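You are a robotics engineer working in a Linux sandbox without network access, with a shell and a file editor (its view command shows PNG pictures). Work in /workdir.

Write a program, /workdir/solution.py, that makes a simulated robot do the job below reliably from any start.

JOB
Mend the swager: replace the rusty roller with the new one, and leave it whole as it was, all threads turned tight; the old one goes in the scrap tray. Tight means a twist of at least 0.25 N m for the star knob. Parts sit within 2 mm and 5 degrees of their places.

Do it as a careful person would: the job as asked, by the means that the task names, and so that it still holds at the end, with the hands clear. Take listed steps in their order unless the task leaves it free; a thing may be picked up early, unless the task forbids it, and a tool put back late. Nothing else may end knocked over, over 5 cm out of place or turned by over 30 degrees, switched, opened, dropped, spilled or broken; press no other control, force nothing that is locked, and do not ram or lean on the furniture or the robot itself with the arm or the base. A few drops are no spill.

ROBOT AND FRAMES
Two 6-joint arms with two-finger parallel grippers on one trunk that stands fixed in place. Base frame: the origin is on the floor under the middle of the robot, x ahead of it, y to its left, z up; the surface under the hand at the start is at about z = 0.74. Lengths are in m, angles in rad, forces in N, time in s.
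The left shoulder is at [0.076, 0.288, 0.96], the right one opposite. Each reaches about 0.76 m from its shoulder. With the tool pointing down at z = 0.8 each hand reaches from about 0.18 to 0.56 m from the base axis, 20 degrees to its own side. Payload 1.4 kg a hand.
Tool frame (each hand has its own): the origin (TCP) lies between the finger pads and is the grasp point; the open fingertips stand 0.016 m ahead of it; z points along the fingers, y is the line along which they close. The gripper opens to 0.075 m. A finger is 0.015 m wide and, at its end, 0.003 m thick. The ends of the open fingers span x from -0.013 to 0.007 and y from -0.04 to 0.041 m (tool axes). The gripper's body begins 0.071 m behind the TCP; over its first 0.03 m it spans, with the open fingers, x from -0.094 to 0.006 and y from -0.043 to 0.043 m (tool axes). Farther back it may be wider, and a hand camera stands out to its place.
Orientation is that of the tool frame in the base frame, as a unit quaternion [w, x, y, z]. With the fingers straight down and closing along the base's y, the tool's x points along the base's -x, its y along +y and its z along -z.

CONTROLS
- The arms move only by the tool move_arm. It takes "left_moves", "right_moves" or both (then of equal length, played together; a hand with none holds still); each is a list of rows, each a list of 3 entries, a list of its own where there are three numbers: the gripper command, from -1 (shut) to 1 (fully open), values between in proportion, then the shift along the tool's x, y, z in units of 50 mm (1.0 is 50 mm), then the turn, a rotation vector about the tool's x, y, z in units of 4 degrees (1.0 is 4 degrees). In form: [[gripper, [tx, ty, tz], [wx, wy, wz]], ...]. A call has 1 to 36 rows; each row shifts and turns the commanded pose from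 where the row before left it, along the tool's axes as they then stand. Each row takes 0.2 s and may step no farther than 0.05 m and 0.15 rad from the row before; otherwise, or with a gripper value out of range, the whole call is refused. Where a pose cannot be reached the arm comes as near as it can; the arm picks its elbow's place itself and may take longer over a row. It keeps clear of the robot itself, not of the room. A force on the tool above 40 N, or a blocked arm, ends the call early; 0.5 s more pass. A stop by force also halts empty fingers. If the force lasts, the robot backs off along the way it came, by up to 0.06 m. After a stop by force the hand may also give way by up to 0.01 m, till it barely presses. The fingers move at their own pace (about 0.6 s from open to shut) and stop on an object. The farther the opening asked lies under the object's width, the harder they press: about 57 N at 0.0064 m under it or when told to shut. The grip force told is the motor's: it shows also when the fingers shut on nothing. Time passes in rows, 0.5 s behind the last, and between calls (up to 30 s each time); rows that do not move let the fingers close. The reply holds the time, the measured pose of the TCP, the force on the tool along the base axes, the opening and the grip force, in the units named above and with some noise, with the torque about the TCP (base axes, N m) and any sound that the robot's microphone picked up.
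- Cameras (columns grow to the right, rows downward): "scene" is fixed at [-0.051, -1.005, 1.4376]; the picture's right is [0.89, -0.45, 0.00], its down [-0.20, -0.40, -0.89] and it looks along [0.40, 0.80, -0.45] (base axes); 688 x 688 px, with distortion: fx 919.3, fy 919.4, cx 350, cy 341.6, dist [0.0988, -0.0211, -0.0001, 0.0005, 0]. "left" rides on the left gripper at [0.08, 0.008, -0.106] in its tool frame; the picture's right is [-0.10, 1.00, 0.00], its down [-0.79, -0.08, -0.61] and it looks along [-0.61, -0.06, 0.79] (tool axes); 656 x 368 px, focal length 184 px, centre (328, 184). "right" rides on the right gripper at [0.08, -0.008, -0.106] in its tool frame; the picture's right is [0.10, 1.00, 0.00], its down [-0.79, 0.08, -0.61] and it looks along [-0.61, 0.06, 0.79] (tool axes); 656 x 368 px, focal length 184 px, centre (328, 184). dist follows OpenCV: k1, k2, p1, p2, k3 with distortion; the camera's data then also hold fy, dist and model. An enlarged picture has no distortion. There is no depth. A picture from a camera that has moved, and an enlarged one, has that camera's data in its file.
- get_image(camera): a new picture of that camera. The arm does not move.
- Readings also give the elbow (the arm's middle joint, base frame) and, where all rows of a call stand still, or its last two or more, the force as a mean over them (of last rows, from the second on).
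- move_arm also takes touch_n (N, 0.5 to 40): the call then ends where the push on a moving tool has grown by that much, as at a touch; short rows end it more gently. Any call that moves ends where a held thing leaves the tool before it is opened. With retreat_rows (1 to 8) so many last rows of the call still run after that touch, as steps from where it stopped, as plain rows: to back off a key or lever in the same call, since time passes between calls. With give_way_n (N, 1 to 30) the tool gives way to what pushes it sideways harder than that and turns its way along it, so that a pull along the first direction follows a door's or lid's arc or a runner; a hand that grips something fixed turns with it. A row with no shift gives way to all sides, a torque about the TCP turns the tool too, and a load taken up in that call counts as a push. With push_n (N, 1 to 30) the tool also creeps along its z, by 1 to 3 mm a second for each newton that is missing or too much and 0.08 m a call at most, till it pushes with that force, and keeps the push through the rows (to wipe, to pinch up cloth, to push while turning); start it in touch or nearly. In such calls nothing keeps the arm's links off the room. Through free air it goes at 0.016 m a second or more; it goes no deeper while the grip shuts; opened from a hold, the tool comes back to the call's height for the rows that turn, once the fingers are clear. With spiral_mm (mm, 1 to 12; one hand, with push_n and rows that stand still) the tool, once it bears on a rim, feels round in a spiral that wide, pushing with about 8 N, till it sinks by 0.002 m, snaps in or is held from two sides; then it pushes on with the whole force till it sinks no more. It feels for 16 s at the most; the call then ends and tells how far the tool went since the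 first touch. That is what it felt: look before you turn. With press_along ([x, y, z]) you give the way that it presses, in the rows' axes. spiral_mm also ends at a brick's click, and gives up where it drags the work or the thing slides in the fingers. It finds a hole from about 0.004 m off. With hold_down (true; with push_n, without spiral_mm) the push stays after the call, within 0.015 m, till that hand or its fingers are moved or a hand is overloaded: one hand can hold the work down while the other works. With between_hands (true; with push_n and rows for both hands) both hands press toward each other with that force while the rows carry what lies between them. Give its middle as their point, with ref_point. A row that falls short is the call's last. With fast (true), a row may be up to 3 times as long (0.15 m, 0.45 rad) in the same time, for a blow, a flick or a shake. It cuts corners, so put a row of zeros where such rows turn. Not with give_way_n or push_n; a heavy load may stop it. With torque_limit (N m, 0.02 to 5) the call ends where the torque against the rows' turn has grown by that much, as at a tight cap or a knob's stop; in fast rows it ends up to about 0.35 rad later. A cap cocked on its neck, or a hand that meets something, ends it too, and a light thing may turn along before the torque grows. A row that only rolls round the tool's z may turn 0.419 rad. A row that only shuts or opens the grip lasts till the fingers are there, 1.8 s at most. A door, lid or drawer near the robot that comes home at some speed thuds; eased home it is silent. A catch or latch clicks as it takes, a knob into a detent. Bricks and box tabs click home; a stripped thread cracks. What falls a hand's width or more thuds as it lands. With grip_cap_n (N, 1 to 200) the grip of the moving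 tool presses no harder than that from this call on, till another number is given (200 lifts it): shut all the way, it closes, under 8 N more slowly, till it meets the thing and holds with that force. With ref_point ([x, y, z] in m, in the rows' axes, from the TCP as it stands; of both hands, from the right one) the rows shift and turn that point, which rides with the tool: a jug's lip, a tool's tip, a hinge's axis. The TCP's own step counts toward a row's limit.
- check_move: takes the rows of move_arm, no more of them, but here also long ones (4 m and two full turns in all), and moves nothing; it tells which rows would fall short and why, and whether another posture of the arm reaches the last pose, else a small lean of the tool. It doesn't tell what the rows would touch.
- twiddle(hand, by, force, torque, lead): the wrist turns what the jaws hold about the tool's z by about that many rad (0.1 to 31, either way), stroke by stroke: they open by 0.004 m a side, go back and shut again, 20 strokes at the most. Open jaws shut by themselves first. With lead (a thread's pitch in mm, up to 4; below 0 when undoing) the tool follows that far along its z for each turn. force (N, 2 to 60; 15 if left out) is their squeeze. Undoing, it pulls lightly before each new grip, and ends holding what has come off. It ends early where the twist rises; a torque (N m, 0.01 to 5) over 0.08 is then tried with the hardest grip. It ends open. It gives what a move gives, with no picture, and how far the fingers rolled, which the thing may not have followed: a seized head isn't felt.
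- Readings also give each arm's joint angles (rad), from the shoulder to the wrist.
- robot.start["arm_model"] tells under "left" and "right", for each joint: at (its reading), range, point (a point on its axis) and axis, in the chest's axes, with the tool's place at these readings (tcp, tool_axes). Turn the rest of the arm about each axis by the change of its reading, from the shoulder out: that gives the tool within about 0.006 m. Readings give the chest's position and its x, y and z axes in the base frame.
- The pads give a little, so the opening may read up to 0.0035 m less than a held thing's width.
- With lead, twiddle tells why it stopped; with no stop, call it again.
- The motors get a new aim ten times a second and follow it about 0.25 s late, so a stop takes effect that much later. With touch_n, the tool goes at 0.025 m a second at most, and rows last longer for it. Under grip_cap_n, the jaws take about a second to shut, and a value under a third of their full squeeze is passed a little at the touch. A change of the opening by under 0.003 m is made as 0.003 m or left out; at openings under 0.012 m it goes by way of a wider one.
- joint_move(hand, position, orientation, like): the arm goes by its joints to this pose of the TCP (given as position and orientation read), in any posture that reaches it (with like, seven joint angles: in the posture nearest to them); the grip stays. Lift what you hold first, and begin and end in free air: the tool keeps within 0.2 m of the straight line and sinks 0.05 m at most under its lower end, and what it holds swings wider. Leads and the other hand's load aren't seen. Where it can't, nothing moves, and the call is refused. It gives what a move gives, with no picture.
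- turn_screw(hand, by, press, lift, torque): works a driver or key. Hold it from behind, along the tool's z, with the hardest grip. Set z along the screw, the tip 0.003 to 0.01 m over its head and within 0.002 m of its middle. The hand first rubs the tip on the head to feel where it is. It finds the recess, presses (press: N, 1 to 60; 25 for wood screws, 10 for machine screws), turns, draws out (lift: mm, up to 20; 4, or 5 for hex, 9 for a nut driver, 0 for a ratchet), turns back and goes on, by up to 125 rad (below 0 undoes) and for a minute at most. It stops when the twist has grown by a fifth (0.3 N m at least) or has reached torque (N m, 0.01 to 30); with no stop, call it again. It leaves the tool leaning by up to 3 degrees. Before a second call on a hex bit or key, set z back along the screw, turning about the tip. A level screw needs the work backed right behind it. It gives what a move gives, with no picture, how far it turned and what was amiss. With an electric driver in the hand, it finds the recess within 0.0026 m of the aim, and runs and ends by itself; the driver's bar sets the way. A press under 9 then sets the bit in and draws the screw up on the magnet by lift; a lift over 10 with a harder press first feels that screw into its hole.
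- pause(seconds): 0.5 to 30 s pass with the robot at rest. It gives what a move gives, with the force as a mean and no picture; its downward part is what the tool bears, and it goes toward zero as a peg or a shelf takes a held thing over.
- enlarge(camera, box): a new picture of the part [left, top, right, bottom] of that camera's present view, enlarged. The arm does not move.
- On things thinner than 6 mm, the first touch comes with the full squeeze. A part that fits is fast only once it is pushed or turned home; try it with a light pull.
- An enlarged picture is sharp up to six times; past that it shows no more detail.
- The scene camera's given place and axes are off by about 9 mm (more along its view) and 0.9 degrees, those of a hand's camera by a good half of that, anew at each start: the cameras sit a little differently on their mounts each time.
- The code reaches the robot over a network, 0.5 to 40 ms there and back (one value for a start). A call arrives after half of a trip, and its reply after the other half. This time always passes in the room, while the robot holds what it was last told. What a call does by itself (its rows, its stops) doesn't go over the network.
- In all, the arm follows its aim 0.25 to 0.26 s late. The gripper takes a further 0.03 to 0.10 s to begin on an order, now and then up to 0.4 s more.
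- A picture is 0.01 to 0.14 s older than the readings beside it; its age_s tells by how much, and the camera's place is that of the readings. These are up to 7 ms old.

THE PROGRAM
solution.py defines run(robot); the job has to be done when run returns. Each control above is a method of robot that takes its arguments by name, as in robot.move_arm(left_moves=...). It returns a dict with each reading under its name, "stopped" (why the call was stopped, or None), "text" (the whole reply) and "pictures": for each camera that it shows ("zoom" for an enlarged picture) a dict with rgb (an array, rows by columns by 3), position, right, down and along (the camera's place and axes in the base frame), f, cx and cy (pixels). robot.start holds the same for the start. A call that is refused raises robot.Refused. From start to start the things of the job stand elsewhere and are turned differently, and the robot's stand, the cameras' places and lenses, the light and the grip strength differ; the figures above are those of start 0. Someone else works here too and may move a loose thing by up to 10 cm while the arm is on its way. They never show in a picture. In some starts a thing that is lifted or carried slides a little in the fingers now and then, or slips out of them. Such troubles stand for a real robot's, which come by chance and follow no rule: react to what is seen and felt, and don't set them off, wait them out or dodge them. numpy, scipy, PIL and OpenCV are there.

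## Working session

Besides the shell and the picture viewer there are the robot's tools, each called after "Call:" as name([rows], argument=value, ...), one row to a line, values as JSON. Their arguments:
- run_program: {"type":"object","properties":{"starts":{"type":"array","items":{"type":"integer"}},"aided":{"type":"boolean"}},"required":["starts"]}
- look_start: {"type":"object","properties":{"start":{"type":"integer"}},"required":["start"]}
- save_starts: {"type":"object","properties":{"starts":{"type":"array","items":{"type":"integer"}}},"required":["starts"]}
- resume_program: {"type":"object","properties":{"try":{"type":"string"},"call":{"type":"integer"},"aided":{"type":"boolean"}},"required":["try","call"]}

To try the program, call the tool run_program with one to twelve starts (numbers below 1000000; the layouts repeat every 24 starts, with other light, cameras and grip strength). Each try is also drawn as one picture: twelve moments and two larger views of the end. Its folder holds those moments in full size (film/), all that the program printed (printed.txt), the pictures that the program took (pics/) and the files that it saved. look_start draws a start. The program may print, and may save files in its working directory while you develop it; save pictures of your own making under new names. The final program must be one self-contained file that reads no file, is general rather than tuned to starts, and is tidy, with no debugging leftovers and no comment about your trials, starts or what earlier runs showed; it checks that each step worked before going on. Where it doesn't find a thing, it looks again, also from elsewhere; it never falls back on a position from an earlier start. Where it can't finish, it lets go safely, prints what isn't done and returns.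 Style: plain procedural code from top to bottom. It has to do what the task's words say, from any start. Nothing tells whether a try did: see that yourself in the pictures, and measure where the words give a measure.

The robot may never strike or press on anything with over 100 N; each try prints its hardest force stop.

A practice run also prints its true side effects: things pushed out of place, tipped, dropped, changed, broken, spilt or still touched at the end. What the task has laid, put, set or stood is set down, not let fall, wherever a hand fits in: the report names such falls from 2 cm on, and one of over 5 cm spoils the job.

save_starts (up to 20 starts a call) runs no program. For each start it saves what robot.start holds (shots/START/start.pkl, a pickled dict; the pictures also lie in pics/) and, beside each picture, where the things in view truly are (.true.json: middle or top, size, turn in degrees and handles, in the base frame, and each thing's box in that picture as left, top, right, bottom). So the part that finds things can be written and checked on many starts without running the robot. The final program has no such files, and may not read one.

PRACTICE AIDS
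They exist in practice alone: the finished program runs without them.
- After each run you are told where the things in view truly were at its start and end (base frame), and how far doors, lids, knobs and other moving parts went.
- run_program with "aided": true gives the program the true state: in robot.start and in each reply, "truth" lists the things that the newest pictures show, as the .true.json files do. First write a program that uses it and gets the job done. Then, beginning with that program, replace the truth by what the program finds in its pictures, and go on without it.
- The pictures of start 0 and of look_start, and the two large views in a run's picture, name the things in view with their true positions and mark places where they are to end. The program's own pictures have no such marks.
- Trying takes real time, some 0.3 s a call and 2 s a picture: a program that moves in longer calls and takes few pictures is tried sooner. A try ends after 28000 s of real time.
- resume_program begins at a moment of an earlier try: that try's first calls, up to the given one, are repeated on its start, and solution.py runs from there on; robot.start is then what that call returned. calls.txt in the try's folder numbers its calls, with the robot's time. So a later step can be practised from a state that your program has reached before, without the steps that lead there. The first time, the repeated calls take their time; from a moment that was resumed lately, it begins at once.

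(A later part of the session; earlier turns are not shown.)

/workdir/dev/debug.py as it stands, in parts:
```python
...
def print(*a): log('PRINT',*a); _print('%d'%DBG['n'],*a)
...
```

```bash
cd /workdir && cat > solution.py <<'EOF'
import numpy as np
from scipy.spatial.transform import Rotation as R

def knob(reply):
    return [e["yaw"] for e in reply.get("truth", []) if e["name"] == "star knob"]

def run(robot):
    s = robot.start
    side = min(("left", "right"), key=lambda k: s[k + "_width"])
    still = [-1, [0, 0, 0], [0, 0, 0]]
    T = lambda r: r[side + "_ft_torque"][2]
    print("first", T(s))
    print("1 row ", [T(robot.move_arm(**{side + "_moves": [still]})) for _ in range(10)])
    print("5 rows", [T(robot.move_arm(**{side + "_moves": [still] * 5})) for _ in range(6)])
    r = s
    for k in range(12):
        w, *v = r[side + "_orientation"]
        m = R.from_quat([*v, w]).as_matrix()
        r = robot.move_arm(**{side + "_moves": [[-1, [0, 0, 0], (m.T @ [0, 0, -0.03] / np.radians(4)).tolist()], still]})
        ts = [T(r)] + [T(robot.pause(seconds=0.5)) for _ in range(5)]
        print(k, "%.2f" % np.mean(ts), ts, "%.1f" % np.degrees(np.arctan2(m[1, 1], m[0, 1])),
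              knob(robot.get_image(camera=side)), r[side + "_width"], "crack" in r["text"])
        if np.mean(ts) > 1.1:
            break
    robot.move_arm(**{side + "_moves": [[1, [0, 0, 0], [0, 0, 0]]] * 3})
EOF
cp solution.py dev/probe_knob3.py
```

```text
(no output)
```

Call:
resume_program(try="044_start215", call=654, aided=true)

```text
start 215: the program ran to its end; ended at 1044 s after 101 calls; force stops 0; side effects: none; picture: runs/048_start215/film.png
truly, at the start (base frame, m): new roller middle [0.386, -0.032, 0.752], turned -86.0 degrees; black roller middle [0.48, -0.078, 0.792], turned -90.0 degrees; beading disc middle [0.48, 0.0, 0.801], turned -90.0 degrees; ring spacer middle [0.48, 0.0, 0.83], turned -90.0 degrees; bronze collar middle [0.48, 0.078, 0.82], turned -90.0 degrees; bronze collar middle [0.48, -0.078, 0.82], turned -90.0 degrees; bridge bar middle [0.48, 0.0, 0.843], turned -90.0 degrees; star knob middle [0.48, 0.0, 0.862], turned -90.0 degrees; rusty roller middle [0.48, 0.078, 0.792], turned -90.0 degrees; scrap tray top [0.432, -0.242, 0.744], turned -106.0 degrees; scrap tray middle [0.432, -0.242, 0.752], turned -106.0 degrees
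truly, at the end (base frame, m): new roller middle [0.48, 0.078, 0.792], turned -101.0 degrees; black roller middle [0.48, -0.078, 0.792], turned -90.0 degrees; beading disc middle [0.48, 0.0, 0.801], turned 150.0 degrees; ring spacer middle [0.48, 0.0, 0.83], turned -99.0 degrees; bronze collar middle [0.48, 0.078, 0.82], turned -60.0 degrees; bronze collar middle [0.48, -0.078, 0.82], turned -90.0 degrees; bridge bar middle [0.481, -0.001, 0.843], turned -90.0 degrees; star knob middle [0.48, 0.0, 0.862], turned 70.0 degrees; rusty roller middle [0.442, -0.24, 0.756], turned -89.0 degrees; scrap tray top [0.432, -0.242, 0.744], turned -106.0 degrees; leaflet middle [0.747, 0.003, 0.873], turned -100.0 degrees; scrap tray middle [0.432, -0.242, 0.752], turned -106.0 degrees
first 0.64
1 row  [0.27, 0.28, 0.2, 0.2, 0.19, 0.19, 0.15, 0.21, 0.28, 0.15]
5 rows [0.2, 0.21, 0.23, 0.24, 0.24, 0.22]
0 0.30 [0.37, 0.31, 0.28, 0.27, 0.28, 0.31] 27.3 [86.0] 0.0409 False
1 0.32 [0.42, 0.29, 0.35, 0.28, 0.29, 0.29] 25.8 [84.0] 0.0409 False
2 0.34 [0.48, 0.35, 0.33, 0.3, 0.28, 0.3] 24.1 [83.0] 0.0409 False
3 0.43 [0.51, 0.44, 0.42, 0.4, 0.39, 0.4] 22.8 [82.0] 0.0409 False
4 0.56 [0.67, 0.58, 0.58, 0.55, 0.51, 0.49] 21.4 [80.0] 0.0409 False
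5 0.55 [0.54, 0.64, 0.55, 0.52, 0.52, 0.52] 20.0 [79.0] 0.0409 False
6 0.45 [0.68, 0.43, 0.4, 0.39, 0.37, 0.41] 18.2 [78.0] 0.0409 False
7 0.49 [0.72, 0.49, 0.41, 0.45, 0.44, 0.42] 16.6 [76.0] 0.0409 False
8 0.56 [0.71, 0.77, 0.49, 0.5, 0.43, 0.43] 14.9 [74.0] 0.0409 False
9 0.58 [0.76, 0.59, 0.57, 0.57, 0.53, 0.47] 13.7 [73.0] 0.0409 False
10 0.56 [0.68, 0.57, 0.54, 0.57, 0.51, 0.46] 11.9 [72.0] 0.0409 False
11 0.59 [0.77, 0.65, 0.56, 0.52, 0.54, 0.52] 11.0 [70.0] 0.0409 False
```

```bash
cd /workdir && cp dev/final_b.py solution.py && cat $(ls -d runs/*_start215 | tail -1)/printed.txt
```

```text
first 0.64
1 row  [0.27, 0.28, 0.2, 0.2, 0.19, 0.19, 0.15, 0.21, 0.28, 0.15]
5 rows [0.2, 0.21, 0.23, 0.24, 0.24, 0.22]
0 0.30 [0.37, 0.31, 0.28, 0.27, 0.28, 0.31] 27.3 [86.0] 0.0409 False
1 0.32 [0.42, 0.29, 0.35, 0.28, 0.29, 0.29] 25.8 [84.0] 0.0409 False
2 0.34 [0.48, 0.35, 0.33, 0.3, 0.28, 0.3] 24.1 [83.0] 0.0409 False
3 0.43 [0.51, 0.44, 0.42, 0.4, 0.39, 0.4] 22.8 [82.0] 0.0409 False
4 0.56 [0.67, 0.58, 0.58, 0.55, 0.51, 0.49] 21.4 [80.0] 0.0409 False
5 0.55 [0.54, 0.64, 0.55, 0.52, 0.52, 0.52] 20.0 [79.0] 0.0409 False
6 0.45 [0.68, 0.43, 0.4, 0.39, 0.37, 0.41] 18.2 [78.0] 0.0409 False
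7 0.49 [0.72, 0.49, 0.41, 0.45, 0.44, 0.42] 16.6 [76.0] 0.0409 False
8 0.56 [0.71, 0.77, 0.49, 0.5, 0.43, 0.43] 14.9 [74.0] 0.0409 False
9 0.58 [0.76, 0.59, 0.57, 0.57, 0.53, 0.47] 13.7 [73.0] 0.0409 False
10 0.56 [0.68, 0.57, 0.54, 0.57, 0.51, 0.46] 11.9 [72.0] 0.0409 False
11 0.59 [0.77, 0.65, 0.56, 0.52, 0.54, 0.52] 11.0 [70.0] 0.0409 False
```

```bash
cd /workdir && md5sum solution.py dev/final_b.py && cat src/60_parts.py && cat src/20_shapes.py
```

```text
5977021c862f7340a228a7e47b393740  solution.py
5977021c862f7340a228a7e47b393740  dev/final_b.py
# ---------------------------------------------------------------- taking and leaving parts

def look_at_held(arm):
    """Measures how the part lies in the fingers, where it may have slid or swivelled."""
    name = arm["held"]
    view = photograph(arm, corners_of(name, held_pose(arm)), 16)
    expected, spin = view["poses"][name], 0.012 * (PARTS[name]["period"] > 0) + 1e-6
    rating = measure(view, name, np.array([0.0015, 0.0003, 0.0015, 0.012, 0.035, spin]), [expected])
    seen = view["poses"][name]
    if rating < 0.72:
        shifts = [(0, 0), (0, -1), (1, 0), (-1, 0), (0, 1), (2, 0), (-2, 0), (0, -2)]
        starts = [expected @ pose([0.006 * x, 0, 0.006 * z]) for x, z in shifts]
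        wider = measure(view, name, np.array([0.005, 0.0003, 0.005, 0.012, 0.17, spin]), starts)
        if wider > rating + 0.1:
            rating, seen = wider, view["poses"][name]
    if rating > 0.55:
        arm["grasp"] = arm["mount"] @ seen
    return rating


def approach(name, goal):
    """Brings an open hand round a part, after a last look at it; returns the arm."""
    for _ in range(4):
        planned = things[name]
        _, arm, tool = plan(name, planned, goal)
        if arm is None:
            raise Trouble("no hand can take the " + name)
        give_room(arm)
        arm["opening"] = opening_for(name)
        above = corners_of(name, planned)[:, 2].max() + 0.022 - hand_angles(tool)[0][2]
        travel(arm, raised(tool, above))
        if on_post(planned):
            sight(arm)
        elif review(arm):
            continue
        if (name == "knob" or name not in mounted) and not look_at(arm, name, planned):
            raise Astray(name, "is not where it was")
        if apart(things[name], planned) < 0.015:
            _, yaw, tilt = hand_angles(tool)
            period = PARTS[name]["period"]
            yaw += wrapped(heading(things[name][:, 0]) - yaw, period) if period else 0
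            facing = yawed(things[name][:3, 3], yaw)
            tool = facing @ inverse(grasp_at(name, tilt))
            if name not in FALLEN:
                things[name] = facing
            arm["aim"] = arm["joints"]
            settle(arm, raised(tool, above - 0.012), 0.0028)
            go(arm, raised(tool, 0.002), 0.01)
            if settle(arm, tool, 0.0012):
                return arm
            rise(arm, above)
    raise Trouble("the hand does not get round the " + name)


def grip(arm, name):
    """Shuts the fingers and checks that they hold the part."""
    set_fingers(arm, 0)
    if not -0.004 < arm["width"] - PARTS[name]["width"] < 0.002:
        set_fingers(arm, max(opening_for(name), arm["width"] + 0.01))
        raise Astray(name, "is not between the fingers")


def pick(name, goal):
    """Takes a part off its post or off the bench; returns the arm that holds it."""
    arm = approach(name, goal)
    grip(arm, name)
    if name == "knob" and name in mounted:
        unscrew_knob(arm)
    place = things.pop(name)
    mounted.discard(name)
    arm["held"], arm["grasp"] = name, inverse(tool_pose(arm)) @ place
    arm["grasp"][1, 3] = 0
    go(arm, raised(aimed_pose(arm), clear_height(name, place) + 0.006), 0.008)
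    for _ in range(4):
        look_at_held(arm)
        if not on_post(place) or held_pose(arm)[2, 3] > PARTS[name]["top"] + 0.003:
            return arm
        go(arm, raised(aimed_pose(arm), 0.012), 0.005)
    raise Trouble("the %s sticks on its post" % name)


def let_go(arm, name, place):
    """Eases off, opens the fingers and lifts the hand clear of the part at this place."""
    arm["held"], things[name] = None, place
    rise(arm, -0.001)
    set_fingers(arm, opening_for(name))
    top = max(corners_of(name, place)[:, 2].max(), PARTS[name]["top"] - 0.03 if on_post(place) else 0)
    go(arm, raised(aimed_pose(arm), top + 0.026 - hand_angles(aimed_pose(arm))[0][2]), 0.012)


def set_down(arm, place):
    """Lowers the held part from above until it stands at a place, and leaves it there."""
    name = arm["held"]
    if name not in FALLEN:
        look_at_held(arm)
    arm["aim"] = arm["joints"]
    go(arm, raised(place, 0.008) @ inverse(arm["grasp"]), 0.01)
    for _ in range(8):
        if sink(arm, 0.005) < 0.002:
            break
    stands = held_pose(arm)
    if abs(stands[2, 3] - place[2, 3]) > 0.018:
        raise Trouble("the %s does not come to rest where it should" % name)
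    let_go(arm, name, yawed([*stands[:2, 3], place[2, 3]], heading(stands[:, 0])))


def goal_of(name):
    return at_height({**lost, **things}["tray"], 0.004) if name == "rusty roller" else seats.get(name)


def park(arm):
    """Stands the held part on a free place of the bench. A fallen one is looked for anew after it."""
    name = arm["held"]
    for _ in range(3):
        tool = parking_pose(arm, goal_of(name))
        travel(arm, raised(tool, 0.05))
        if not review(arm):
            break
    set_down(arm, tool @ arm["grasp"])
    if name in FALLEN:
        lost[part_of(name)] = things.pop(name)
    elif not look_at(arm, name, things[name], 0.006):
        raise Astray(name, "does not stand where it was put")


def aim_at(arm, goal):
    """The goal of the held part, turned to the heading that suits the arm best."""
    name = arm["held"]
    tool = best_pose(arm, name, arm["grasp"], goal, maps_for(name))[1]
    if tool is None:
        raise Trouble("the %s cannot be brought to its place" % name)
    return tool @ arm["grasp"]


def scrap(arm):
    """Stands the held roller in the middle of the tray."""
    for _ in range(4):
        place = aim_at(arm, at_height(things["tray"], 0.004))
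        travel(arm, raised(place, 0.07) @ inverse(arm["grasp"]))
        if not look_at(arm, "tray", things["tray"], 0.015):
            lost["tray"] = things.pop("tray")
            search("tray")
        elif apart(things["tray"], place) < 0.025:
            set_down(arm, pose(things["tray"][:3, 3] + [0, 0, 0.004], place[:3, :3]))
            look_at(arm, "rusty roller", things["rusty roller"], 0.006)
            return
    raise Trouble("the hand does not get over the tray")


# ---------------------------------------------------------------- putting parts on their posts

def line_up(arm, seat, height, tolerance):
    """Holds the part at a height over its seat, measured against the swager."""
    target = at_height(seat, height)
    look_at_held(arm)
    for _ in range(4):
        sight(arm)
        if norm(gap(held_pose(arm), target) * [1, 1, 0.25, 0.04, 0.04, 0.04]) < tolerance:
            break
        settle(arm, target @ inverse(arm["grasp"]), 0.6 * tolerance)


def stir(arm, seat, width):
    """Circles a part that has caught on its post in toward the middle; returns how far it sinks.

    The touch stays light, since the soft arm cannot drag the part against more friction.
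    """
    before = tool_pose(arm)
    centred = at_height(seat, held_pose(arm)[2, 3] - 0.001) @ inverse(arm["grasp"])
    middle = moved(aimed_pose(arm), gap(before, centred))
    coil = [turn([0, 0, k * np.pi / 4]) @ [radius, 0, 0] for k, radius in enumerate(np.linspace(width, 0.002, 32))]
    follow(arm, [pose(shift) @ middle for shift in coil] + [middle])
    return before[2, 3] - tool_pose(arm)[2, 3]


def slide_down(arm, seat, edge):
    """Lowers the held part past an edge of its post; tells whether it is seen to reach the seat."""
    caught, stirs = False, 0
    for _ in range(36):
        height = held_pose(arm)[2, 3]
        stride = 0.003 if height > edge - 0.003 else np.clip(height - seat[2, 3] + 0.002, 0.003, 0.014)
        sunk = stir(arm, seat, 0.005 + 0.0012 * stirs) if caught else sink(arm, stride)
        stirs += caught
        caught = sunk < 0.001 and height < edge + 0.003
        if caught or height - sunk < seat[2, 3] + 0.001:
            sight(arm)
            if held_pose(arm)[2, 3] < seat[2, 3] + 0.003:
                return apart(held_pose(arm), seat) < 0.004
        if caught and stirs > 2 or tool_pose(arm)[2, 3] - aimed_pose(arm)[2, 3] > 0.028:
            break
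    return False


def mount(arm, seat):
    """Slides the held part down its post; the knob goes as far as the start of its thread."""
    name = arm["held"]
    seat, top, edge = aim_at(arm, seat), PARTS[name]["top"], PARTS[name]["edge"]
    if name == "knob":
        seat = at_height(seat, THREAD_START)
    travel(arm, at_height(seat, top + 0.014) @ inverse(arm["grasp"]))
    allowance = np.zeros(3)
    for _ in range(5):
        if edge < top:
            line_up(arm, seat, top + 0.009, 0.003)
        line_up(arm, pose(allowance) @ seat, edge + 0.006, 0.001)
        if slide_down(arm, seat, edge):
            break
        allowance[:2] = np.clip(allowance[:2] + 0.6 * gap(held_pose(arm), seat)[:2], -0.0015, 0.0015)
        rise(arm, top + 0.018 - held_pose(arm)[2, 3])
    else:
        raise Trouble("the %s does not go onto its post" % name)
    mounted.add(name)
    let_go(arm, name, seat)


# ---------------------------------------------------------------- the knob's thread

def swing(arm, end, lift, stride=0.14, **options):
    """Turns the gripped knob to the heading end, pulling or pushing it lightly by lift."""
    start, before = raised(aimed_pose(arm), lift), hand_angles(tool_pose(arm))[1]
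    angle = wrapped(end - hand_angles(start)[1])
    path = [yawed([0, 0, PITCH * a / (2 * np.pi)], a) @ start
            for a in np.linspace(0, angle, int(abs(angle) / stride) + 2)]
    stopped = follow(arm, path + path[-1:], **options)
    after = hand_angles(tool_pose(arm))[1]
    height = things["knob"][2, 3] + PITCH * wrapped(after - before) / (2 * np.pi)
    things["knob"] = yawed([0, 0, max(height, seats["knob"][2, 3])], after)
    if abs(arm["width"] - PARTS["knob"]["width"]) > 0.003:
        raise Astray("knob", "has twisted out of the fingers")
    return stopped


def regrip_knob(arm, angle, tilt):
    """Opens the fingers, swings them round the knob by an angle and shuts them again."""
    rise(arm, 0)
    set_fingers(arm, opening_for("knob") + 0.006)
    arm["aim"] = arm["joints"]
    tip, yaw = apply(things["knob"], PARTS["knob"]["grip"]), heading(things["knob"][:, 0])
    follow(arm, [hand_pose(tip, yaw + part_way, tilt) for part_way in np.linspace(0, angle, 17)[1:]])
    grip(arm, "knob")


def unscrew_knob(arm):
    """Turns the gripped knob stroke by stroke under a light pull until it comes off."""
    done.clear()
    end, tilt = bearing(arm, np.zeros(3)) + STROKE / 2, hand_angles(tool_pose(arm))[2]
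    for _ in range(36):
        level = tool_pose(arm)[2, 3]
        swing(arm, end, 0.013)
        if tool_pose(arm)[2, 3] > level + 0.003:
            go(arm, raised(aimed_pose(arm), 0.008))
            if tool_pose(arm)[2, 3] > level + 0.007:
                things["knob"] = raised(things["knob"], tool_pose(arm)[2, 3] - level)
                return
        regrip_knob(arm, -STROKE, tilt)
    raise Trouble("the knob does not come off")


def pull_tight(arm, drag):
    """Turns the knob on in small steps; tells whether its twist rose far enough beyond the drag."""
    for step in range(14):
        swing(arm, hand_angles(aimed_pose(arm))[1] - 0.03, 0)
        if arm["torque"][2] > drag + TIGHTENING_TORQUE:
            return True
        if step >= 4 and arm["torque"][2] < drag + 0.12:
            break
    return False


def screw_on_knob(arm):
    """Turns the gripped knob down its thread until it is tight, and sees that it sits on the bar."""
    end, tilt = bearing(arm, np.zeros(3)) - STROKE / 2, hand_angles(tool_pose(arm))[2]
    bottom, drags = seats["knob"][2, 3], [0.0]
    for stroke in range(40):
        stride = 0.07 if things["knob"][2, 3] < bottom + 0.0013 else 0.14
        if not swing(arm, end, -0.003 * (stroke > 0), stride, torque_limit=0.22):
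            drags.append(arm["torque"][2])
            regrip_knob(arm, STROKE, tilt)
        elif pull_tight(arm, np.clip(np.median(drags), 0, 0.25)):
            break
    else:
        raise Trouble("the knob does not come tight")
    let_go(arm, "knob", things["knob"])
    sight(arm)
    if not look_at(arm, "knob", things["knob"], 0.003):
        raise Astray("knob", "is not seen on its stud")
    if things["knob"][2, 3] > bottom + 0.0035:
        pick("knob", None)
        raise Trouble("the knob jammed on its thread")
    done.add("tight")


# ---------------------------------------------------------------- shapes

# Ranges of log(red / green), log(green / blue) and brightness, all relative to the bare bench.
COLOURS = {
    "bench": [(-0.07, 0.06), (-0.08, 0.06), (0.27, 1.5)],
    "steel": [(-0.15, 0.15), (-0.2, 0.2), (0.5, 9.0)],
    "white": [(-0.04, 0.14), (-0.04, 0.18), (0.55, 9.0)],
    "bright white": [(0.02, 0.12), (0.02, 0.14), (1.3, 9.0)],
    "dark": [(-0.3, 0.25), (-0.3, 0.3), (-1.0, 0.72)],
    "black": [(-0.3, 0.25), (-0.3, 0.3), (0.0, 0.45)],
    "blue": [(-0.9, -0.1), (-0.8, -0.14), (0.24, 9.0)],
    "yellow": [(-0.05, 0.45), (0.4, 4.0), (0.25, 9.0)],
    "brass": [(-0.05, 0.45), (0.2, 4.0), (0.25, 9.0)],
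    "orange": [(0.4, 1.1), (0.35, 4.0), (0.2, 9.0)],
    "bronze": [(0.3, 1.1), (0.22, 4.0), (0.2, 9.0)],
    "rust": [(0.18, 0.95), (0.05, 0.4), (0.18, 9.0)],
    "red": [(0.18, 3.0), (-0.25, 0.25), (0.2, 9.0)],
    "deep red": [(0.6, 3.0), (-0.25, 0.3), (0.2, 9.0)],
}
HUES = list(COLOURS)
RANGES = np.array(list(COLOURS.values()), np.float32)


def solid(corners, colour):
    """The convex hull of some corners, with what is needed to draw its outline."""
    corners = np.array(corners, float) / 1000
    hull = ConvexHull(corners)
    face, k = np.divmod(np.arange(hull.simplices.size), 3)
    other = hull.neighbors[face, k]
    bend = (hull.equations[face, :3] * hull.equations[other, :3]).sum(1)
    keep = (face < other) & (bend < 0.99999)
    face, k, other = face[keep], k[keep], other[keep]
    middle = corners.mean(0)
    return {"corners": corners, "colour": HUES.index(colour), "middle": middle,
            "radius": norm(corners - middle, axis=1).max(),
            "edges": np.c_[hull.simplices[face, (k + 1) % 3], hull.simplices[face, (k + 2) % 3]],
            "sides": hull.equations[np.c_[face, other]],
            "planes": np.unique(hull.equations.round(7), axis=0)}


def lathe(profile, y=0):
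    angles = np.arange(48) * np.pi / 24
    return [(r * np.cos(a), y + r * np.sin(a), z) for r, z in profile for a in angles]


def drum(radius, low, high, bevel=0.0, y=0):
    return lathe([(radius - bevel, low), (radius, low + bevel),
                  (radius, high - bevel), (radius - bevel, high)], y)


def mirrored(corners):
    return [(i * x, j * y, z) for x, y, z in corners for i in (1, -1) for j in (1, -1)]


def box(xs, ys, zs):
    return [(x, y, z) for x in xs for y in ys for z in zs]


def roller_shape(colour):
    return [solid(drum(25.95, 0, 24, 1.0), colour), solid(drum(13.5, -0.05, 24.05), "steel")]


def knob_shape():
    pair = np.array(mirrored([(0.8, 24.15, 0), (2.5, 23.7, 0), (4.4, 22.4, 0), (9.65, 16.7, 0)]))
    layers = ((12.6, 0.927), (14.4, 1), (25.5, 1), (28.5, 0.875))
    lobes = np.vstack([pair * scale + [0, 0, z] for z, scale in layers])
    return [solid(lobes @ turn([0, 0, np.pi / 2 + k * np.pi / 3]).T, "red") for k in range(3)] + [
        solid(drum(11.8, 0, 12.6), "steel")]


def finger_shape(sign):
    tip = box((3.5, -6.6), (0, 1.8), [16]) + box([6.3], (0, 1.8), [12.8])
    knee = box([6.3], (0, 6.3), [-13.4]) + box([-18], (0, 5), [4])
    root = [(6.3, 2.5, -42), (6.6, 17.8, -42), (-58.5, 2.5, -42), (-58.5, 12, -42)]
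    heel = box((6.5, -85), (3, 22), [-70])
    return [solid(np.array(corners) * [1, sign, 1], "black")
            for corners in (tip + knee, knee + root, root + heel)]


def base_shape():
    plate = mirrored([(55.7, 40.3, 9.5), (29.7, 111.8, 9.5), (55.7, 40.3, 28.6), (29.7, 111.8, 28.6),
                      (54.5, 40.1, 8.3), (28.8, 110.6, 8.3), (54.5, 40.1, 29.8), (28.8, 110.6, 29.8)])
    shape = [solid(plate, "blue"), solid(box((-56.8, -50), (-32, 32), (12, 27.3)), "white"),
             solid(mirrored([(29, 137, 0), (29, 137, 6)]), "steel"),
             solid(drum(10, 30, 97), "steel"), solid(drum(4.9, 90, 122), "steel")]
    return shape + [solid(lathe([(6, 30), (6, 107), (3.8, 112)], y), "steel") for y in (78, -78)]


def tray_shape():
    rim = np.array(mirrored([(x - inset, y - inset, z) for x, y in ((85, 62), (82.7, 67.7), (77, 70))
                             for z, inset in ((0, 3), (3, 0), (25, 0))]))
    walls = [rim[sign * rim[:, axis] > edge] for axis, edge in ((0, 79), (1, 64)) for sign in (1, -1)]
    floor = box((-80, 80), (-65, 65), (0, 4))
    labels = [solid(box((-42, 42), (69 * sign, 70.6 * sign), (-0.3, 21)), "steel") for sign in (1, -1)]
    return [solid(corners, "red") for corners in [floor] + walls] + labels


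SHAPES = {
    "base": base_shape(),
    "black roller": roller_shape("black"),
    "rusty roller": roller_shape("rust"),
    "new roller": roller_shape("brass"),
    "disc": [solid(drum(50.4, 0.5, 25.5), "white"), solid(drum(55.9, 25.4, 28.6), "white"),
             solid(drum(20, 28, 43), "white")],
    "spacer": [solid(drum(15.9, 0, 14, 0.4), "dark")],
    "collar": [solid(drum(11.85, 0, 33, 0.4), "bronze")],
    "far collar": [solid(drum(11.85, 0, 33, 0.4), "bronze")],
    "bar": [solid(mirrored([(95.95, 15.9, 0.2), (95.95, 15.9, 9.9)]), "yellow")],
    "knob": knob_shape(),
    "tray": tray_shape(),
    "finger+": finger_shape(1),
    "finger-": finger_shape(-1),
    "palm": [solid(box((10, -94), (-55, 55), (-68, -100)), "steel")],
}
GRIPPER = ("finger+", "finger-", "palm")


def part(grip, width, top, edge, weight, period=0.0):
    return {"grip": np.array(grip) / 1000, "width": width / 1000, "top": top / 1000, "edge": edge / 1000,
            "weight": weight, "period": period}


# For each part: where the fingertips go and how wide it is there; the height of its post and of
# the edge where the fit gets close; its weight in N; the turn that maps it onto itself, if not round.
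PARTS = {
    "knob": part((0, 0, 12), 41, 123, 123, 0.8, np.pi / 3),
    "bar": part((-14, 0, 3), 31.8, 123, 123, 2.2, np.pi),
    "collar": part((0, 0, 14), 23.7, 112, 112, 1.0),
    "spacer": part((0, 0, 5), 31.6, 123, 97, 0.5),
    "disc": part((0, 0, 32.5), 40, 123, 97, 3.0),
    "rusty roller": part((0, 0, 7), 52, 112, 112, 4.0),
    "new roller": part((0, 0, 7), 52, 112, 112, 4.0),
}
STACK = ["disc", "spacer", "collar", "bar", "knob"]
PITCH = 0.0015
THREAD_START = 0.117
TIGHTENING_TORQUE = 0.52


def add_fallen(form, name, lean, middle, width, period):
    """Enters a way in which a part can lie as a thing of its own, to be gripped over its origin."""
    axes = turn([0, np.radians(lean), 0]) @ turn([0, 0, np.pi / 2])
    lowest = min((piece["corners"] @ axes[2]).min() for piece in SHAPES[name])
    attitude = pose([-axes[0, 2] * middle / 1000, 0, -lowest], axes)
    SHAPES[form] = [solid(1000 * apply(attitude, piece["corners"]), HUES[piece["colour"]])
                    for piece in SHAPES[name]]
    height = max(axes[2, 2] * middle - 1000 * lowest - 5, 5)
    PARTS[form] = part((0, 0, height), width, 0, 0, PARTS[name]["weight"], period)
    FALLEN[form] = {"part": name, "attitude": attitude}


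FALLEN = {}
add_fallen("lying collar", "collar", 90, 16.5, 23.7, np.pi)
add_fallen("lying spacer", "spacer", 90, 7, 31.6, np.pi)
add_fallen("leaning knob", "knob", 58, 20, 48.2, np.pi)
add_fallen("lying knob", "knob", 90, 20, 48.2, np.pi)
add_fallen("upturned knob", "knob", 180, 20, 48.2, np.pi / 3)


def part_of(name):
    return FALLEN[name]["part"] if name in FALLEN else name
```

```bash
cd /workdir && cat src/10_head.py src/30_arm.py src/90_run.py; cat mk.sh; cat dev/probe_knob2.py dev/probe_knob3.py; ls
```

```text
"""Mend the swager: strip it down to the rusty roller, swap the roller, build it up again.

The hand cameras measure everything by fitting the outlines of known shapes to their pictures.
All places are kept in the swager's frame: origin on the bench under the middle post, x away
from the robot, y to the left, z up. Poses are 4 x 4 matrices; lengths are in metres, except
in the descriptions of shapes, which are in millimetres.
"""
import cv2
import numpy as np
from numpy.linalg import inv as inverse, norm
from scipy.spatial import ConvexHull

BENCH_HEIGHT = 0.74
POST_SPACING = 0.078
JOINTS = [0, 1, 3, 4, 5, 6]
FULL_OPENING = 0.075
FINGERTIP = np.array([-0.001, 0.0, 0.016])

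arms = {}        # side: all that is known of that arm
things = {}      # name: pose, of each thing that is neither held nor lost
lost = {}        # name: the pose where it was last thought to be
seats = {}       # name: the pose in which the part belongs on the swager
mounted = set()  # the parts that are on their posts
done = set()     # the closing steps that are done


class Trouble(Exception):
    """A step that did not work."""


class Astray(Trouble):
    """A thing, named by the first argument, is not where it was thought to be."""


# ---------------------------------------------------------------- poses

def turn(vector):
    return cv2.Rodrigues(np.array(vector, float))[0]


def pose(place=(0, 0, 0), axes=np.eye(3)):
    result = np.eye(4)
    result[:3, :3], result[:3, 3] = axes, place
    return result


def twist(six):
    return pose(six[:3], turn(six[3:]))


def yawed(place, yaw):
    return pose(place, turn([0, 0, yaw]))


def apply(a, points):
    return np.asarray(points) @ a[:3, :3].T + a[:3, 3]


def gap(a, b):
    """The shift and the rotation vector that lead from pose a to pose b."""
    return np.r_[b[:3, 3] - a[:3, 3], cv2.Rodrigues(b[:3, :3] @ a[:3, :3].T)[0].ravel()]


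def moved(a, six):
    return pose(a[:3, 3] + six[:3], turn(six[3:]) @ a[:3, :3])


def raised(a, height):
    return pose(a[:3, 3] + [0, 0, height], a[:3, :3])


def at_height(a, height):
    return raised(a, height - a[2, 3])


def apart(a, b):
    return norm(a[:2, 3] - b[:2, 3])


def heading(vector):
    return np.arctan2(vector[1], vector[0])


def wrapped(angle, period=2 * np.pi):
    return (angle + period / 2) % period - period / 2


def squared_up(axes):
    u, _, v = np.linalg.svd(axes)
    return u @ v


# ---------------------------------------------------------------- the arms

# An arm's errors: the pose of the robot's base (6), joint offsets (6), each joint's give under
# the hand's weight (6), and a remainder (6) that holds only near the posture last seen.
ERROR_SPREAD = np.array([0.05, 0.05, 0.004, 0.002, 0.002, 0.05] + [0.035] * 6
                        + [0.001, 0.04, 0.04, 0.1, 0.1, 0.001] + [0.001] * 3 + [0.003] * 3)
JOINT_STIFFNESS = np.array([70, 70, 70, 12, 12, 12])


def camera_pose(picture):
    return pose(picture["position"], squared_up(np.c_[picture["right"], picture["down"], picture["along"]]))


def read_pose(reply, side):
    w, *v = reply[side + "_orientation"]
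    axes = turn(np.array(v) / norm(v) * 2 * np.arctan2(norm(v), w))
    return pose(reply[side + "_position"], axes)


def new_arm(robot, side):
    model, chest = robot.start["arm_model"][side], np.array(robot.start["chest position"])
    axes = np.array(model["axis"])[JOINTS]
    picture = robot.start["pictures"][side]
    mount = inverse(read_pose(robot.start, side)) @ camera_pose(picture)
    arm = {"robot": robot, "side": side, "sign": 1 if side == "left" else -1,
           "zero": np.array(model["at"])[JOINTS], "range": np.array(model["range"])[JOINTS],
           "points": np.array(model["point"])[JOINTS] + chest,
           "axes": axes / norm(axes, axis=1)[:, None],
           "tool": pose(model["tcp"] + chest, squared_up(np.array(model["tool_axes"]).T)),
           "lens": {"f": picture["f"], "centre": np.array([picture["cx"], picture["cy"]]),
                    "size": np.array(picture["rgb"].shape[1::-1])},
           "mount": mount,
           "errors": np.zeros(24), "doubt": np.diag(ERROR_SPREAD ** 2), "seen at": None,
           "opening": FULL_OPENING, "held": None, "grasp": None, "lead": np.zeros(6)}
    arm["errors"][2] = -BENCH_HEIGHT
    take_readings(arm, robot.start)
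    arm["aim"] = arm["joints"]
    return arm


def chain(arm, joints):
    """The tool's pose in the robot's frame at these joint angles, and its Jacobian."""
    rotation, shift, points, axes = np.eye(3), np.zeros(3), [], []
    for point, axis, angle in zip(arm["points"], arm["axes"], joints - arm["zero"]):
        points.append(rotation @ point + shift)
        axes.append(rotation @ axis)
        rotation = rotation @ turn(axis * angle)
        shift = points[-1] - rotation @ point
    tool = pose(shift, rotation) @ arm["tool"]
    return tool, np.hstack([np.cross(axes, tool[:3, 3] - points), axes]).T


def weight_levers(arm, joints):
    tool, jacobian = chain(arm, joints)
    return jacobian[2] + np.cross(jacobian[3:].T, tool[:3, :3] @ [-0.04, 0, -0.1])[:, 2]


def robot_frame(arm):
    return twist(arm["errors"][:6])


def true_chain(arm, joints):
    """The tool's true pose in the swager's frame at these joint readings, and its Jacobian."""
    errors, base = arm["errors"], robot_frame(arm)
    tool, jacobian = chain(arm, joints + errors[6:12] + errors[12:18] * weight_levers(arm, joints))
    return moved(base @ tool, errors[18:]), np.kron(np.eye(2), base[:3, :3]) @ jacobian


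def joints_for(arm, target, seed, model=true_chain, steps=20):
    """The joint readings at which the tool has this pose; None if there are none."""
    joints = np.array(seed, float)
    for _ in range(steps):
        tool, jacobian = model(arm, joints)
        miss = gap(tool, target)
        if np.abs(miss).max() < 2e-5:
            return joints
        step = np.linalg.solve(jacobian.T @ jacobian + 1e-6 * np.eye(6), jacobian.T @ miss)
        joints = np.clip(joints + step / max(1, np.abs(step).max() / 0.4), *arm["range"].T)
    return None


def take_readings(arm, reply):
    side = arm["side"]
    joints = np.array(reply[side + "_joint angles"])[JOINTS]
    finer = joints_for(arm, read_pose(reply, side), joints, chain)
    arm["joints"] = joints if finer is None else finer
    arm["width"] = reply[side + "_width"]
    arm["force"] = np.array(reply[side + "_ft_force"])
    arm["torque"] = np.array(reply[side + "_ft_torque"])


def tool_pose(arm):
    return true_chain(arm, arm["joints"])[0]


def held_pose(arm):
    return tool_pose(arm) @ arm["grasp"]


def learn_errors(arm, tool, weight):
    """Kalman update of the arm's errors from a measured tool pose with this information matrix."""
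    joints = arm["joints"]
    if arm["seen at"] is not None:
        kept = np.exp(-0.2 - norm(joints - arm["seen at"]) / 0.6)
        fade = np.r_[np.ones(18), np.full(6, kept)]
        arm["errors"] = arm["errors"] * fade
        arm["doubt"] = arm["doubt"] * np.outer(fade, fade) + np.diag((1 - fade ** 2) * ERROR_SPREAD ** 2)
    before, firmness = arm["errors"].copy(), inverse(arm["doubt"])
    for _ in range(4):
        expected, jacobian = true_chain(arm, joints)
        by_base = np.eye(6)
        by_base[:3, 3:] = np.cross(np.eye(3), expected[:3, 3] - arm["errors"][:3]).T
        slope = np.hstack([by_base, jacobian, jacobian * weight_levers(arm, joints), np.eye(6)])
        total = firmness + slope.T @ weight @ slope
        pull = slope.T @ weight @ gap(expected, tool) + firmness @ (before - arm["errors"])
        arm["errors"] = arm["errors"] + np.linalg.solve(total, pull)
    arm["doubt"], arm["seen at"] = inverse(total), joints


def hand_pose(tip, yaw, tilt):
    """The tool's pose with the fingertips at tip, leaning forward by tilt along the heading yaw."""
    axes = turn([0, 0, yaw]) @ turn([0, -tilt, 0]) @ np.diag([-1.0, 1.0, -1.0])
    return pose(tip - axes @ FINGERTIP, axes)


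def hand_angles(tool):
    """The fingertips' place, the yaw and the tilt of a tool pose."""
    return apply(tool, FINGERTIP), heading(tool[:3, 1]) - np.pi / 2, np.arctan2(-tool[2, 0], -tool[2, 2])


def bearing(arm, place):
    """The heading from the arm's shoulder to a place."""
    return heading(place - apply(robot_frame(arm), arm["points"][0]))


def still(arm, count=1):
    return [[2 * arm["opening"] / FULL_OPENING - 1, [0, 0, 0], [0, 0, 0]]] * count


def send(arm, rows, **options):
    """Plays rows; returns why they were stopped, if they were."""
    for first in range(0, len(rows), 36):
        reply = arm["robot"].move_arm(**{arm["side"] + "_moves": rows[first:first + 36]}, **options)
        take_readings(arm, reply)
        if reply["stopped"]:
            arm["aim"], arm["lead"] = arm["joints"], np.zeros(6)
        name = arm["held"]
        if name and (arm["width"] < 0.7 * PARTS[name]["width"] or "left the tool" in (reply["stopped"] or "")):
            things[name], arm["held"] = held_pose(arm), None
            raise Astray(name, "slipped out of the fingers")
        if reply["stopped"]:
            return reply["stopped"]
    return None


def follow(arm, path, **options):
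    """Leads the aim through true poses. In contact the tool stays behind its aim and presses.

    The soft joints sag under a held part, so their command leads the aim by that much.
    """
    rows, joints, lead = [], arm["aim"], arm["lead"]
    weight = PARTS[arm["held"]]["weight"] if arm["held"] else 0
    for target in path:
        following = joints_for(arm, target, joints)
        if following is None:
            if target is path[-1]:
                raise Trouble("a pose is out of reach")
            continue
        start = joints + lead
        joints, lead = following, weight * chain(arm, following)[1][2] / JOINT_STIFFNESS
        whole = gap(chain(arm, start)[0], chain(arm, joints + lead)[0])
        count = int(max(norm(whole[:3]) / 0.045, norm(whole[3:]) / 0.145)) + 1
        tools = [chain(arm, between)[0] for between in np.linspace(start, joints + lead, count + 1)]
        for before, after in zip(tools, tools[1:]):
            step = gap(np.eye(4), inverse(before) @ after)
            rows.append([still(arm)[0][0], (step[:3] / 0.05).tolist(), (step[3:] / np.radians(4)).tolist()])
    arm["aim"], arm["lead"] = joints, lead
    return send(arm, rows + still(arm), **options)


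def aimed_pose(arm):
    return true_chain(arm, arm["aim"])[0]


def line(start, end, stride):
    """Evenly spaced poses that take the fingertips along a straight line."""
    tip = pose(FINGERTIP)
    change = gap(start @ tip, end @ tip)
    count = int(max(norm(change[:3]) / stride, norm(change[3:]) / 0.11)) + 1
    return [moved(start @ tip, change * (k + 1) / count) @ inverse(tip) for k in range(count)]


def go(arm, target, stride=0.02, **options):
    return follow(arm, line(aimed_pose(arm), target, stride), **options)


def rise(arm, height):
    go(arm, raised(tool_pose(arm), height), 0.01)


def sink(arm, depth):
    """Lowers the aim by a depth; returns how far the tool follows."""
    before = tool_pose(arm)[2, 3]
    go(arm, raised(aimed_pose(arm), -depth), 0.005)
    return before - tool_pose(arm)[2, 3]


def settle(arm, target, tolerance, tries=4):
    """Corrects the soft joints' lag until the tool stands at the target; tells if it came close.

    If it did, the tool is in free air, and what the command now has beyond the aim is kept.
    """
    for gain in [1.0, 1.0] + [0.7] * (tries - 2) + [0.0]:
        miss = gap(tool_pose(arm) @ pose(FINGERTIP), target @ pose(FINGERTIP))
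        distance = norm(miss * [1, 1, 0.6, 0.05, 0.05, 0.05])
        if distance < tolerance or not gain:
            break
        go(arm, moved(aimed_pose(arm), gain * gap(tool_pose(arm), target)))
    if distance < 0.004:
        arm["aim"] = arm["joints"]
    return distance < 0.004


def set_fingers(arm, opening):
    arm["opening"] = float(np.clip(opening, 0, FULL_OPENING))
    send(arm, still(arm, 1))


# ---------------------------------------------------------------- the job

def take_off(name):
    park(pick(name, None))


def deliver(name):
    """Brings a part to its goal; where one grasp will not do, by way of the bench."""
    if plan(name, things[name], goal_of(name))[0] > 1.5:
        take_off(name)
    arm = pick(name, goal_of(name))
    if name == "rusty roller":
        scrap(arm)
    else:
        mount(arm, seats[name])


def tighten():
    arm = approach("knob", None)
    grip(arm, "knob")
    screw_on_knob(arm)


def check_tray():
    """Looks whether the old roller is still in the tray: from afar and, if need be, from nearby."""
    done.add("checked")
    for arm in arms.values():
        rest(arm)
    arm = min(arms.values(), key=lambda arm: apart(tool_pose(arm), things["tray"]))
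    for distance in (None, 0.07):
        if distance:
            facing = yawed(things["tray"][:3, 3], bearing(arm, things["tray"][:3, 3]))
            travel(arm, facing @ hand_pose(np.array([-distance, 0, 0.15]), 0, 0.3))
        view = photograph(arm)
        if all([any(look_at(arm, name, guess, 0.025) for guess in [things[name]] + guesses(view, name))
                for name in ("tray", "rusty roller")]):
            return
    print("The rusty roller is not to be made out in the tray.")


def next_step():
    """What the state of things calls for: a step and its arguments, or None at the end."""
    if not seats:
        return (get_bearings,)
    for arm in arms.values():
        if arm["held"]:
            return park, arm
    for name in lost:
        return search, name
    for name in PARTS:
        if name in things and name not in mounted and (name in FALLEN or things[name][2, 3] > 0.028):
            return take_off, name
    for name in reversed(STACK):
        if name in mounted and "rusty roller" in mounted:
            return take_off, name
    if not scrapped():
        return deliver, "rusty roller"
    for name in ["new roller"] + STACK:
        if name not in mounted:
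            return deliver, name
    if "tight" not in done:
        return (tighten,)
    return None if "checked" in done else (check_tray,)


def back_off(arm):
    """Brings a hand up into free air after a step has failed.

    Shut fingers open first, since they may have closed on the post of a part that left them.
    """
    if arm["held"]:
        rise(arm, clear_height(arm["held"], held_pose(arm)) + 0.015)
    elif hand_angles(tool_pose(arm))[0][2] < 0.17:
        if arm["opening"] == 0:
            rise(arm, 0)
            set_fingers(arm, arm["width"] + 0.016)
        rise(arm, 0.05)
        set_fingers(arm, FULL_OPENING)


def put_down_here(arm):
    """The last resort for a part in the hand: straight down until it rests."""
    name = arm["held"]
    go(arm, raised(tool_pose(arm), -0.01))
    for _ in range(30):
        if sink(arm, 0.008) < 0.002:
            break
    let_go(arm, name, held_pose(arm))


def attempt(robot, step, *arguments):
    """Runs a step; tells whether it worked."""
    try:
        step(*arguments)
        return True
    except Astray as astray:
        name = astray.args[0]
        print("The %s %s." % astray.args)
        mounted.discard(name)
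        lost[part_of(name)] = things.pop(name)
    except (Trouble, robot.Refused, ValueError, IndexError, cv2.error) as trouble:
        print("A step failed: %s." % trouble)
    return False


def run(robot):
    for record in (arms, things, lost, seats, mounted, done):
        record.clear()
    arms.update({side: new_arm(robot, side) for side in ("left", "right")})
    failures = 0
    for _ in range(70):
        step = next_step()
        if step is None or failures >= 12:
            break
        if not attempt(robot, *step):
            failures += 1
            for arm in arms.values():
                attempt(robot, back_off, arm)
    for arm in arms.values():
        if arm["held"]:
            attempt(robot, park, arm)
        if arm["held"]:
            attempt(robot, put_down_here, arm)
        attempt(robot, rest, arm)
    undone = ["the %s is not on the swager" % name for name in ["new roller"] + STACK if name not in mounted]
    undone += ["the rusty roller is not in the tray"] * (not seats or not scrapped())
    undone += ["the knob is not tightened"] * ("tight" not in done)
    print("Not done: %s." % "; ".join(undone) if undone else "The swager is mended.")
#!/bin/bash
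# mk.sh [experiment.py|-] [run_dir call|end]: development build
cd /workdir; E=$1; [ "$E" = "-" ] && E=""
cat src/*.py $E dev/debug.py > solution.py
if [ -n "$2" ]; then python - $2 $3 <<'EOF2'
import sys,pickle,zlib,base64
d=pickle.load(open('runs/'+sys.argv[1]+'/dbg.pkl','rb'))
st=d['state'] if sys.argv[2]=='end' else d['marks'][int(sys.argv[2])][1]
open('solution.py','a').write('RESUME=%r\n'%base64.b64encode(zlib.compress(st)).decode())
EOF2
fi
python -c "import solution"
import numpy as np
from scipy.spatial.transform import Rotation as R

def knob(reply):
    return [(e["yaw"], e["centre"][2]) for e in reply.get("truth", []) if e["name"] == "star knob"]

def run(robot):
    s = robot.start
    side = min(("left", "right"), key=lambda k: s[k + "_width"])
    print(side, "width", s[side + "_width"], "torque at the program's last step", s[side + "_ft_torque"])
    def show(tag, r):
        w, *v = r[side + "_orientation"]
        m = R.from_quat([*v, w]).as_matrix()
        print(tag, r[side + "_ft_torque"][2], "%.1f" % np.degrees(np.arctan2(m[1, 1], m[0, 1])),
              knob(robot.get_image(camera=side)))
        return m
    m = show("end", s)
    for step in [0.03] * 16:
        row = [-1, [0, 0, 0], (m.T @ [0, 0, step] / np.radians(4)).tolist()]
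        m = show("%+.2f" % step, robot.move_arm(**{side + "_moves": [row, [-1, [0, 0, 0], [0, 0, 0]]]}))
    robot.move_arm(**{side + "_moves": [[1, [0, 0, 0], [0, 0, 0]]] * 3})
    robot.get_image(camera="scene")
import numpy as np
from scipy.spatial.transform import Rotation as R

def knob(reply):
    return [e["yaw"] for e in reply.get("truth", []) if e["name"] == "star knob"]

def run(robot):
    s = robot.start
    side = min(("left", "right"), key=lambda k: s[k + "_width"])
    still = [-1, [0, 0, 0], [0, 0, 0]]
    T = lambda r: r[side + "_ft_torque"][2]
    print("first", T(s))
    print("1 row ", [T(robot.move_arm(**{side + "_moves": [still]})) for _ in range(10)])
    print("5 rows", [T(robot.move_arm(**{side + "_moves": [still] * 5})) for _ in range(6)])
    r = s
    for k in range(12):
        w, *v = r[side + "_orientation"]
        m = R.from_quat([*v, w]).as_matrix()
        r = robot.move_arm(**{side + "_moves": [[-1, [0, 0, 0], (m.T @ [0, 0, -0.03] / np.radians(4)).tolist()], still]})
        ts = [T(r)] + [T(robot.pause(seconds=0.5)) for _ in range(5)]
        print(k, "%.2f" % np.mean(ts), ts, "%.1f" % np.degrees(np.arctan2(m[1, 1], m[0, 1])),
              knob(robot.get_image(camera=side)), r[side + "_width"], "crack" in r["text"])
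        if np.mean(ts) > 1.1:
            break
    robot.move_arm(**{side + "_moves": [[1, [0, 0, 0], [0, 0, 0]]] * 3})
dev
lg.sh
mk.sh
pics
runs
shots
sm.py
solution.py
src
start0
```

```bash
cd /workdir && ls runs | tail -8; ls runs/048*; cat runs/048*/printed.txt; tail -5 runs/048*/calls.txt; ls runs/048*/pics | tail; cat runs/047*/printed.txt runs/046*/printed.txt | head -60
```

```text
044_start220
044_start221
044_start222
044_start223
045_start215
046_start216
047_start223
048_start215
calls.txt
film
film.png
pics
printed.txt
solution.py
first 0.64
1 row  [0.27, 0.28, 0.2, 0.2, 0.19, 0.19, 0.15, 0.21, 0.28, 0.15]
5 rows [0.2, 0.21, 0.23, 0.24, 0.24, 0.22]
0 0.30 [0.37, 0.31, 0.28, 0.27, 0.28, 0.31] 27.3 [86.0] 0.0409 False
1 0.32 [0.42, 0.29, 0.35, 0.28, 0.29, 0.29] 25.8 [84.0] 0.0409 False
2 0.34 [0.48, 0.35, 0.33, 0.3, 0.28, 0.3] 24.1 [83.0] 0.0409 False
3 0.43 [0.51, 0.44, 0.42, 0.4, 0.39, 0.4] 22.8 [82.0] 0.0409 False
4 0.56 [0.67, 0.58, 0.58, 0.55, 0.51, 0.49] 21.4 [80.0] 0.0409 False
5 0.55 [0.54, 0.64, 0.55, 0.52, 0.52, 0.52] 20.0 [79.0] 0.0409 False
6 0.45 [0.68, 0.43, 0.4, 0.39, 0.37, 0.41] 18.2 [78.0] 0.0409 False
7 0.49 [0.72, 0.49, 0.41, 0.45, 0.44, 0.42] 16.6 [76.0] 0.0409 False
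8 0.56 [0.71, 0.77, 0.49, 0.5, 0.43, 0.43] 14.9 [74.0] 0.0409 False
9 0.58 [0.76, 0.59, 0.57, 0.57, 0.53, 0.47] 13.7 [73.0] 0.0409 False
10 0.56 [0.68, 0.57, 0.54, 0.57, 0.51, 0.46] 11.9 [72.0] 0.0409 False
11 0.59 [0.77, 0.65, 0.56, 0.52, 0.54, 0.52] 11.0 [70.0] 0.0409 False
751 1040.2 s pause
752 1041.2 s pause
753 1042.3 s pause
754 1042.3 s get_image
755 1043.6 s move_arm
786_left.json
786_left.png
793_left.json
793_left.png
800_left.json
800_left.png
807_left.json
807_left.png
814_left.json
814_left.png
left width 0.041 torque at the program's last step [-0.19, -0.24, 0.6]
end 0.6 83.0 []
+0.03 0.26 83.0 []
+0.03 -0.04 82.9 []
+0.03 -0.07 83.0 []
+0.03 -0.18 83.3 []
+0.03 -0.39 83.3 []
+0.03 -0.59 84.7 []
+0.03 -0.38 86.8 []
+0.03 -0.3 89.3 []
+0.03 -0.19 91.5 []
+0.03 -0.1 93.9 []
+0.03 -0.05 96.6 []
+0.03 -0.08 98.2 []
+0.03 -0.05 99.6 []
left width 0.0409 torque at the program's last step [0.24, -0.18, 0.64]
end 0.64 20.3 []
+0.03 0.16 20.4 []
+0.03 0.0 20.6 []
+0.03 -0.15 20.8 []
+0.03 -0.33 21.3 []
+0.03 -0.32 22.6 []
+0.03 -0.4 23.6 []
+0.03 -0.43 25.5 []
+0.03 -0.39 27.1 []
+0.03 -0.29 29.7 []
+0.03 -0.19 32.0 []
+0.03 -0.29 33.4 []
+0.03 -0.05 35.5 []
+0.03 -0.11 37.4 []
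```

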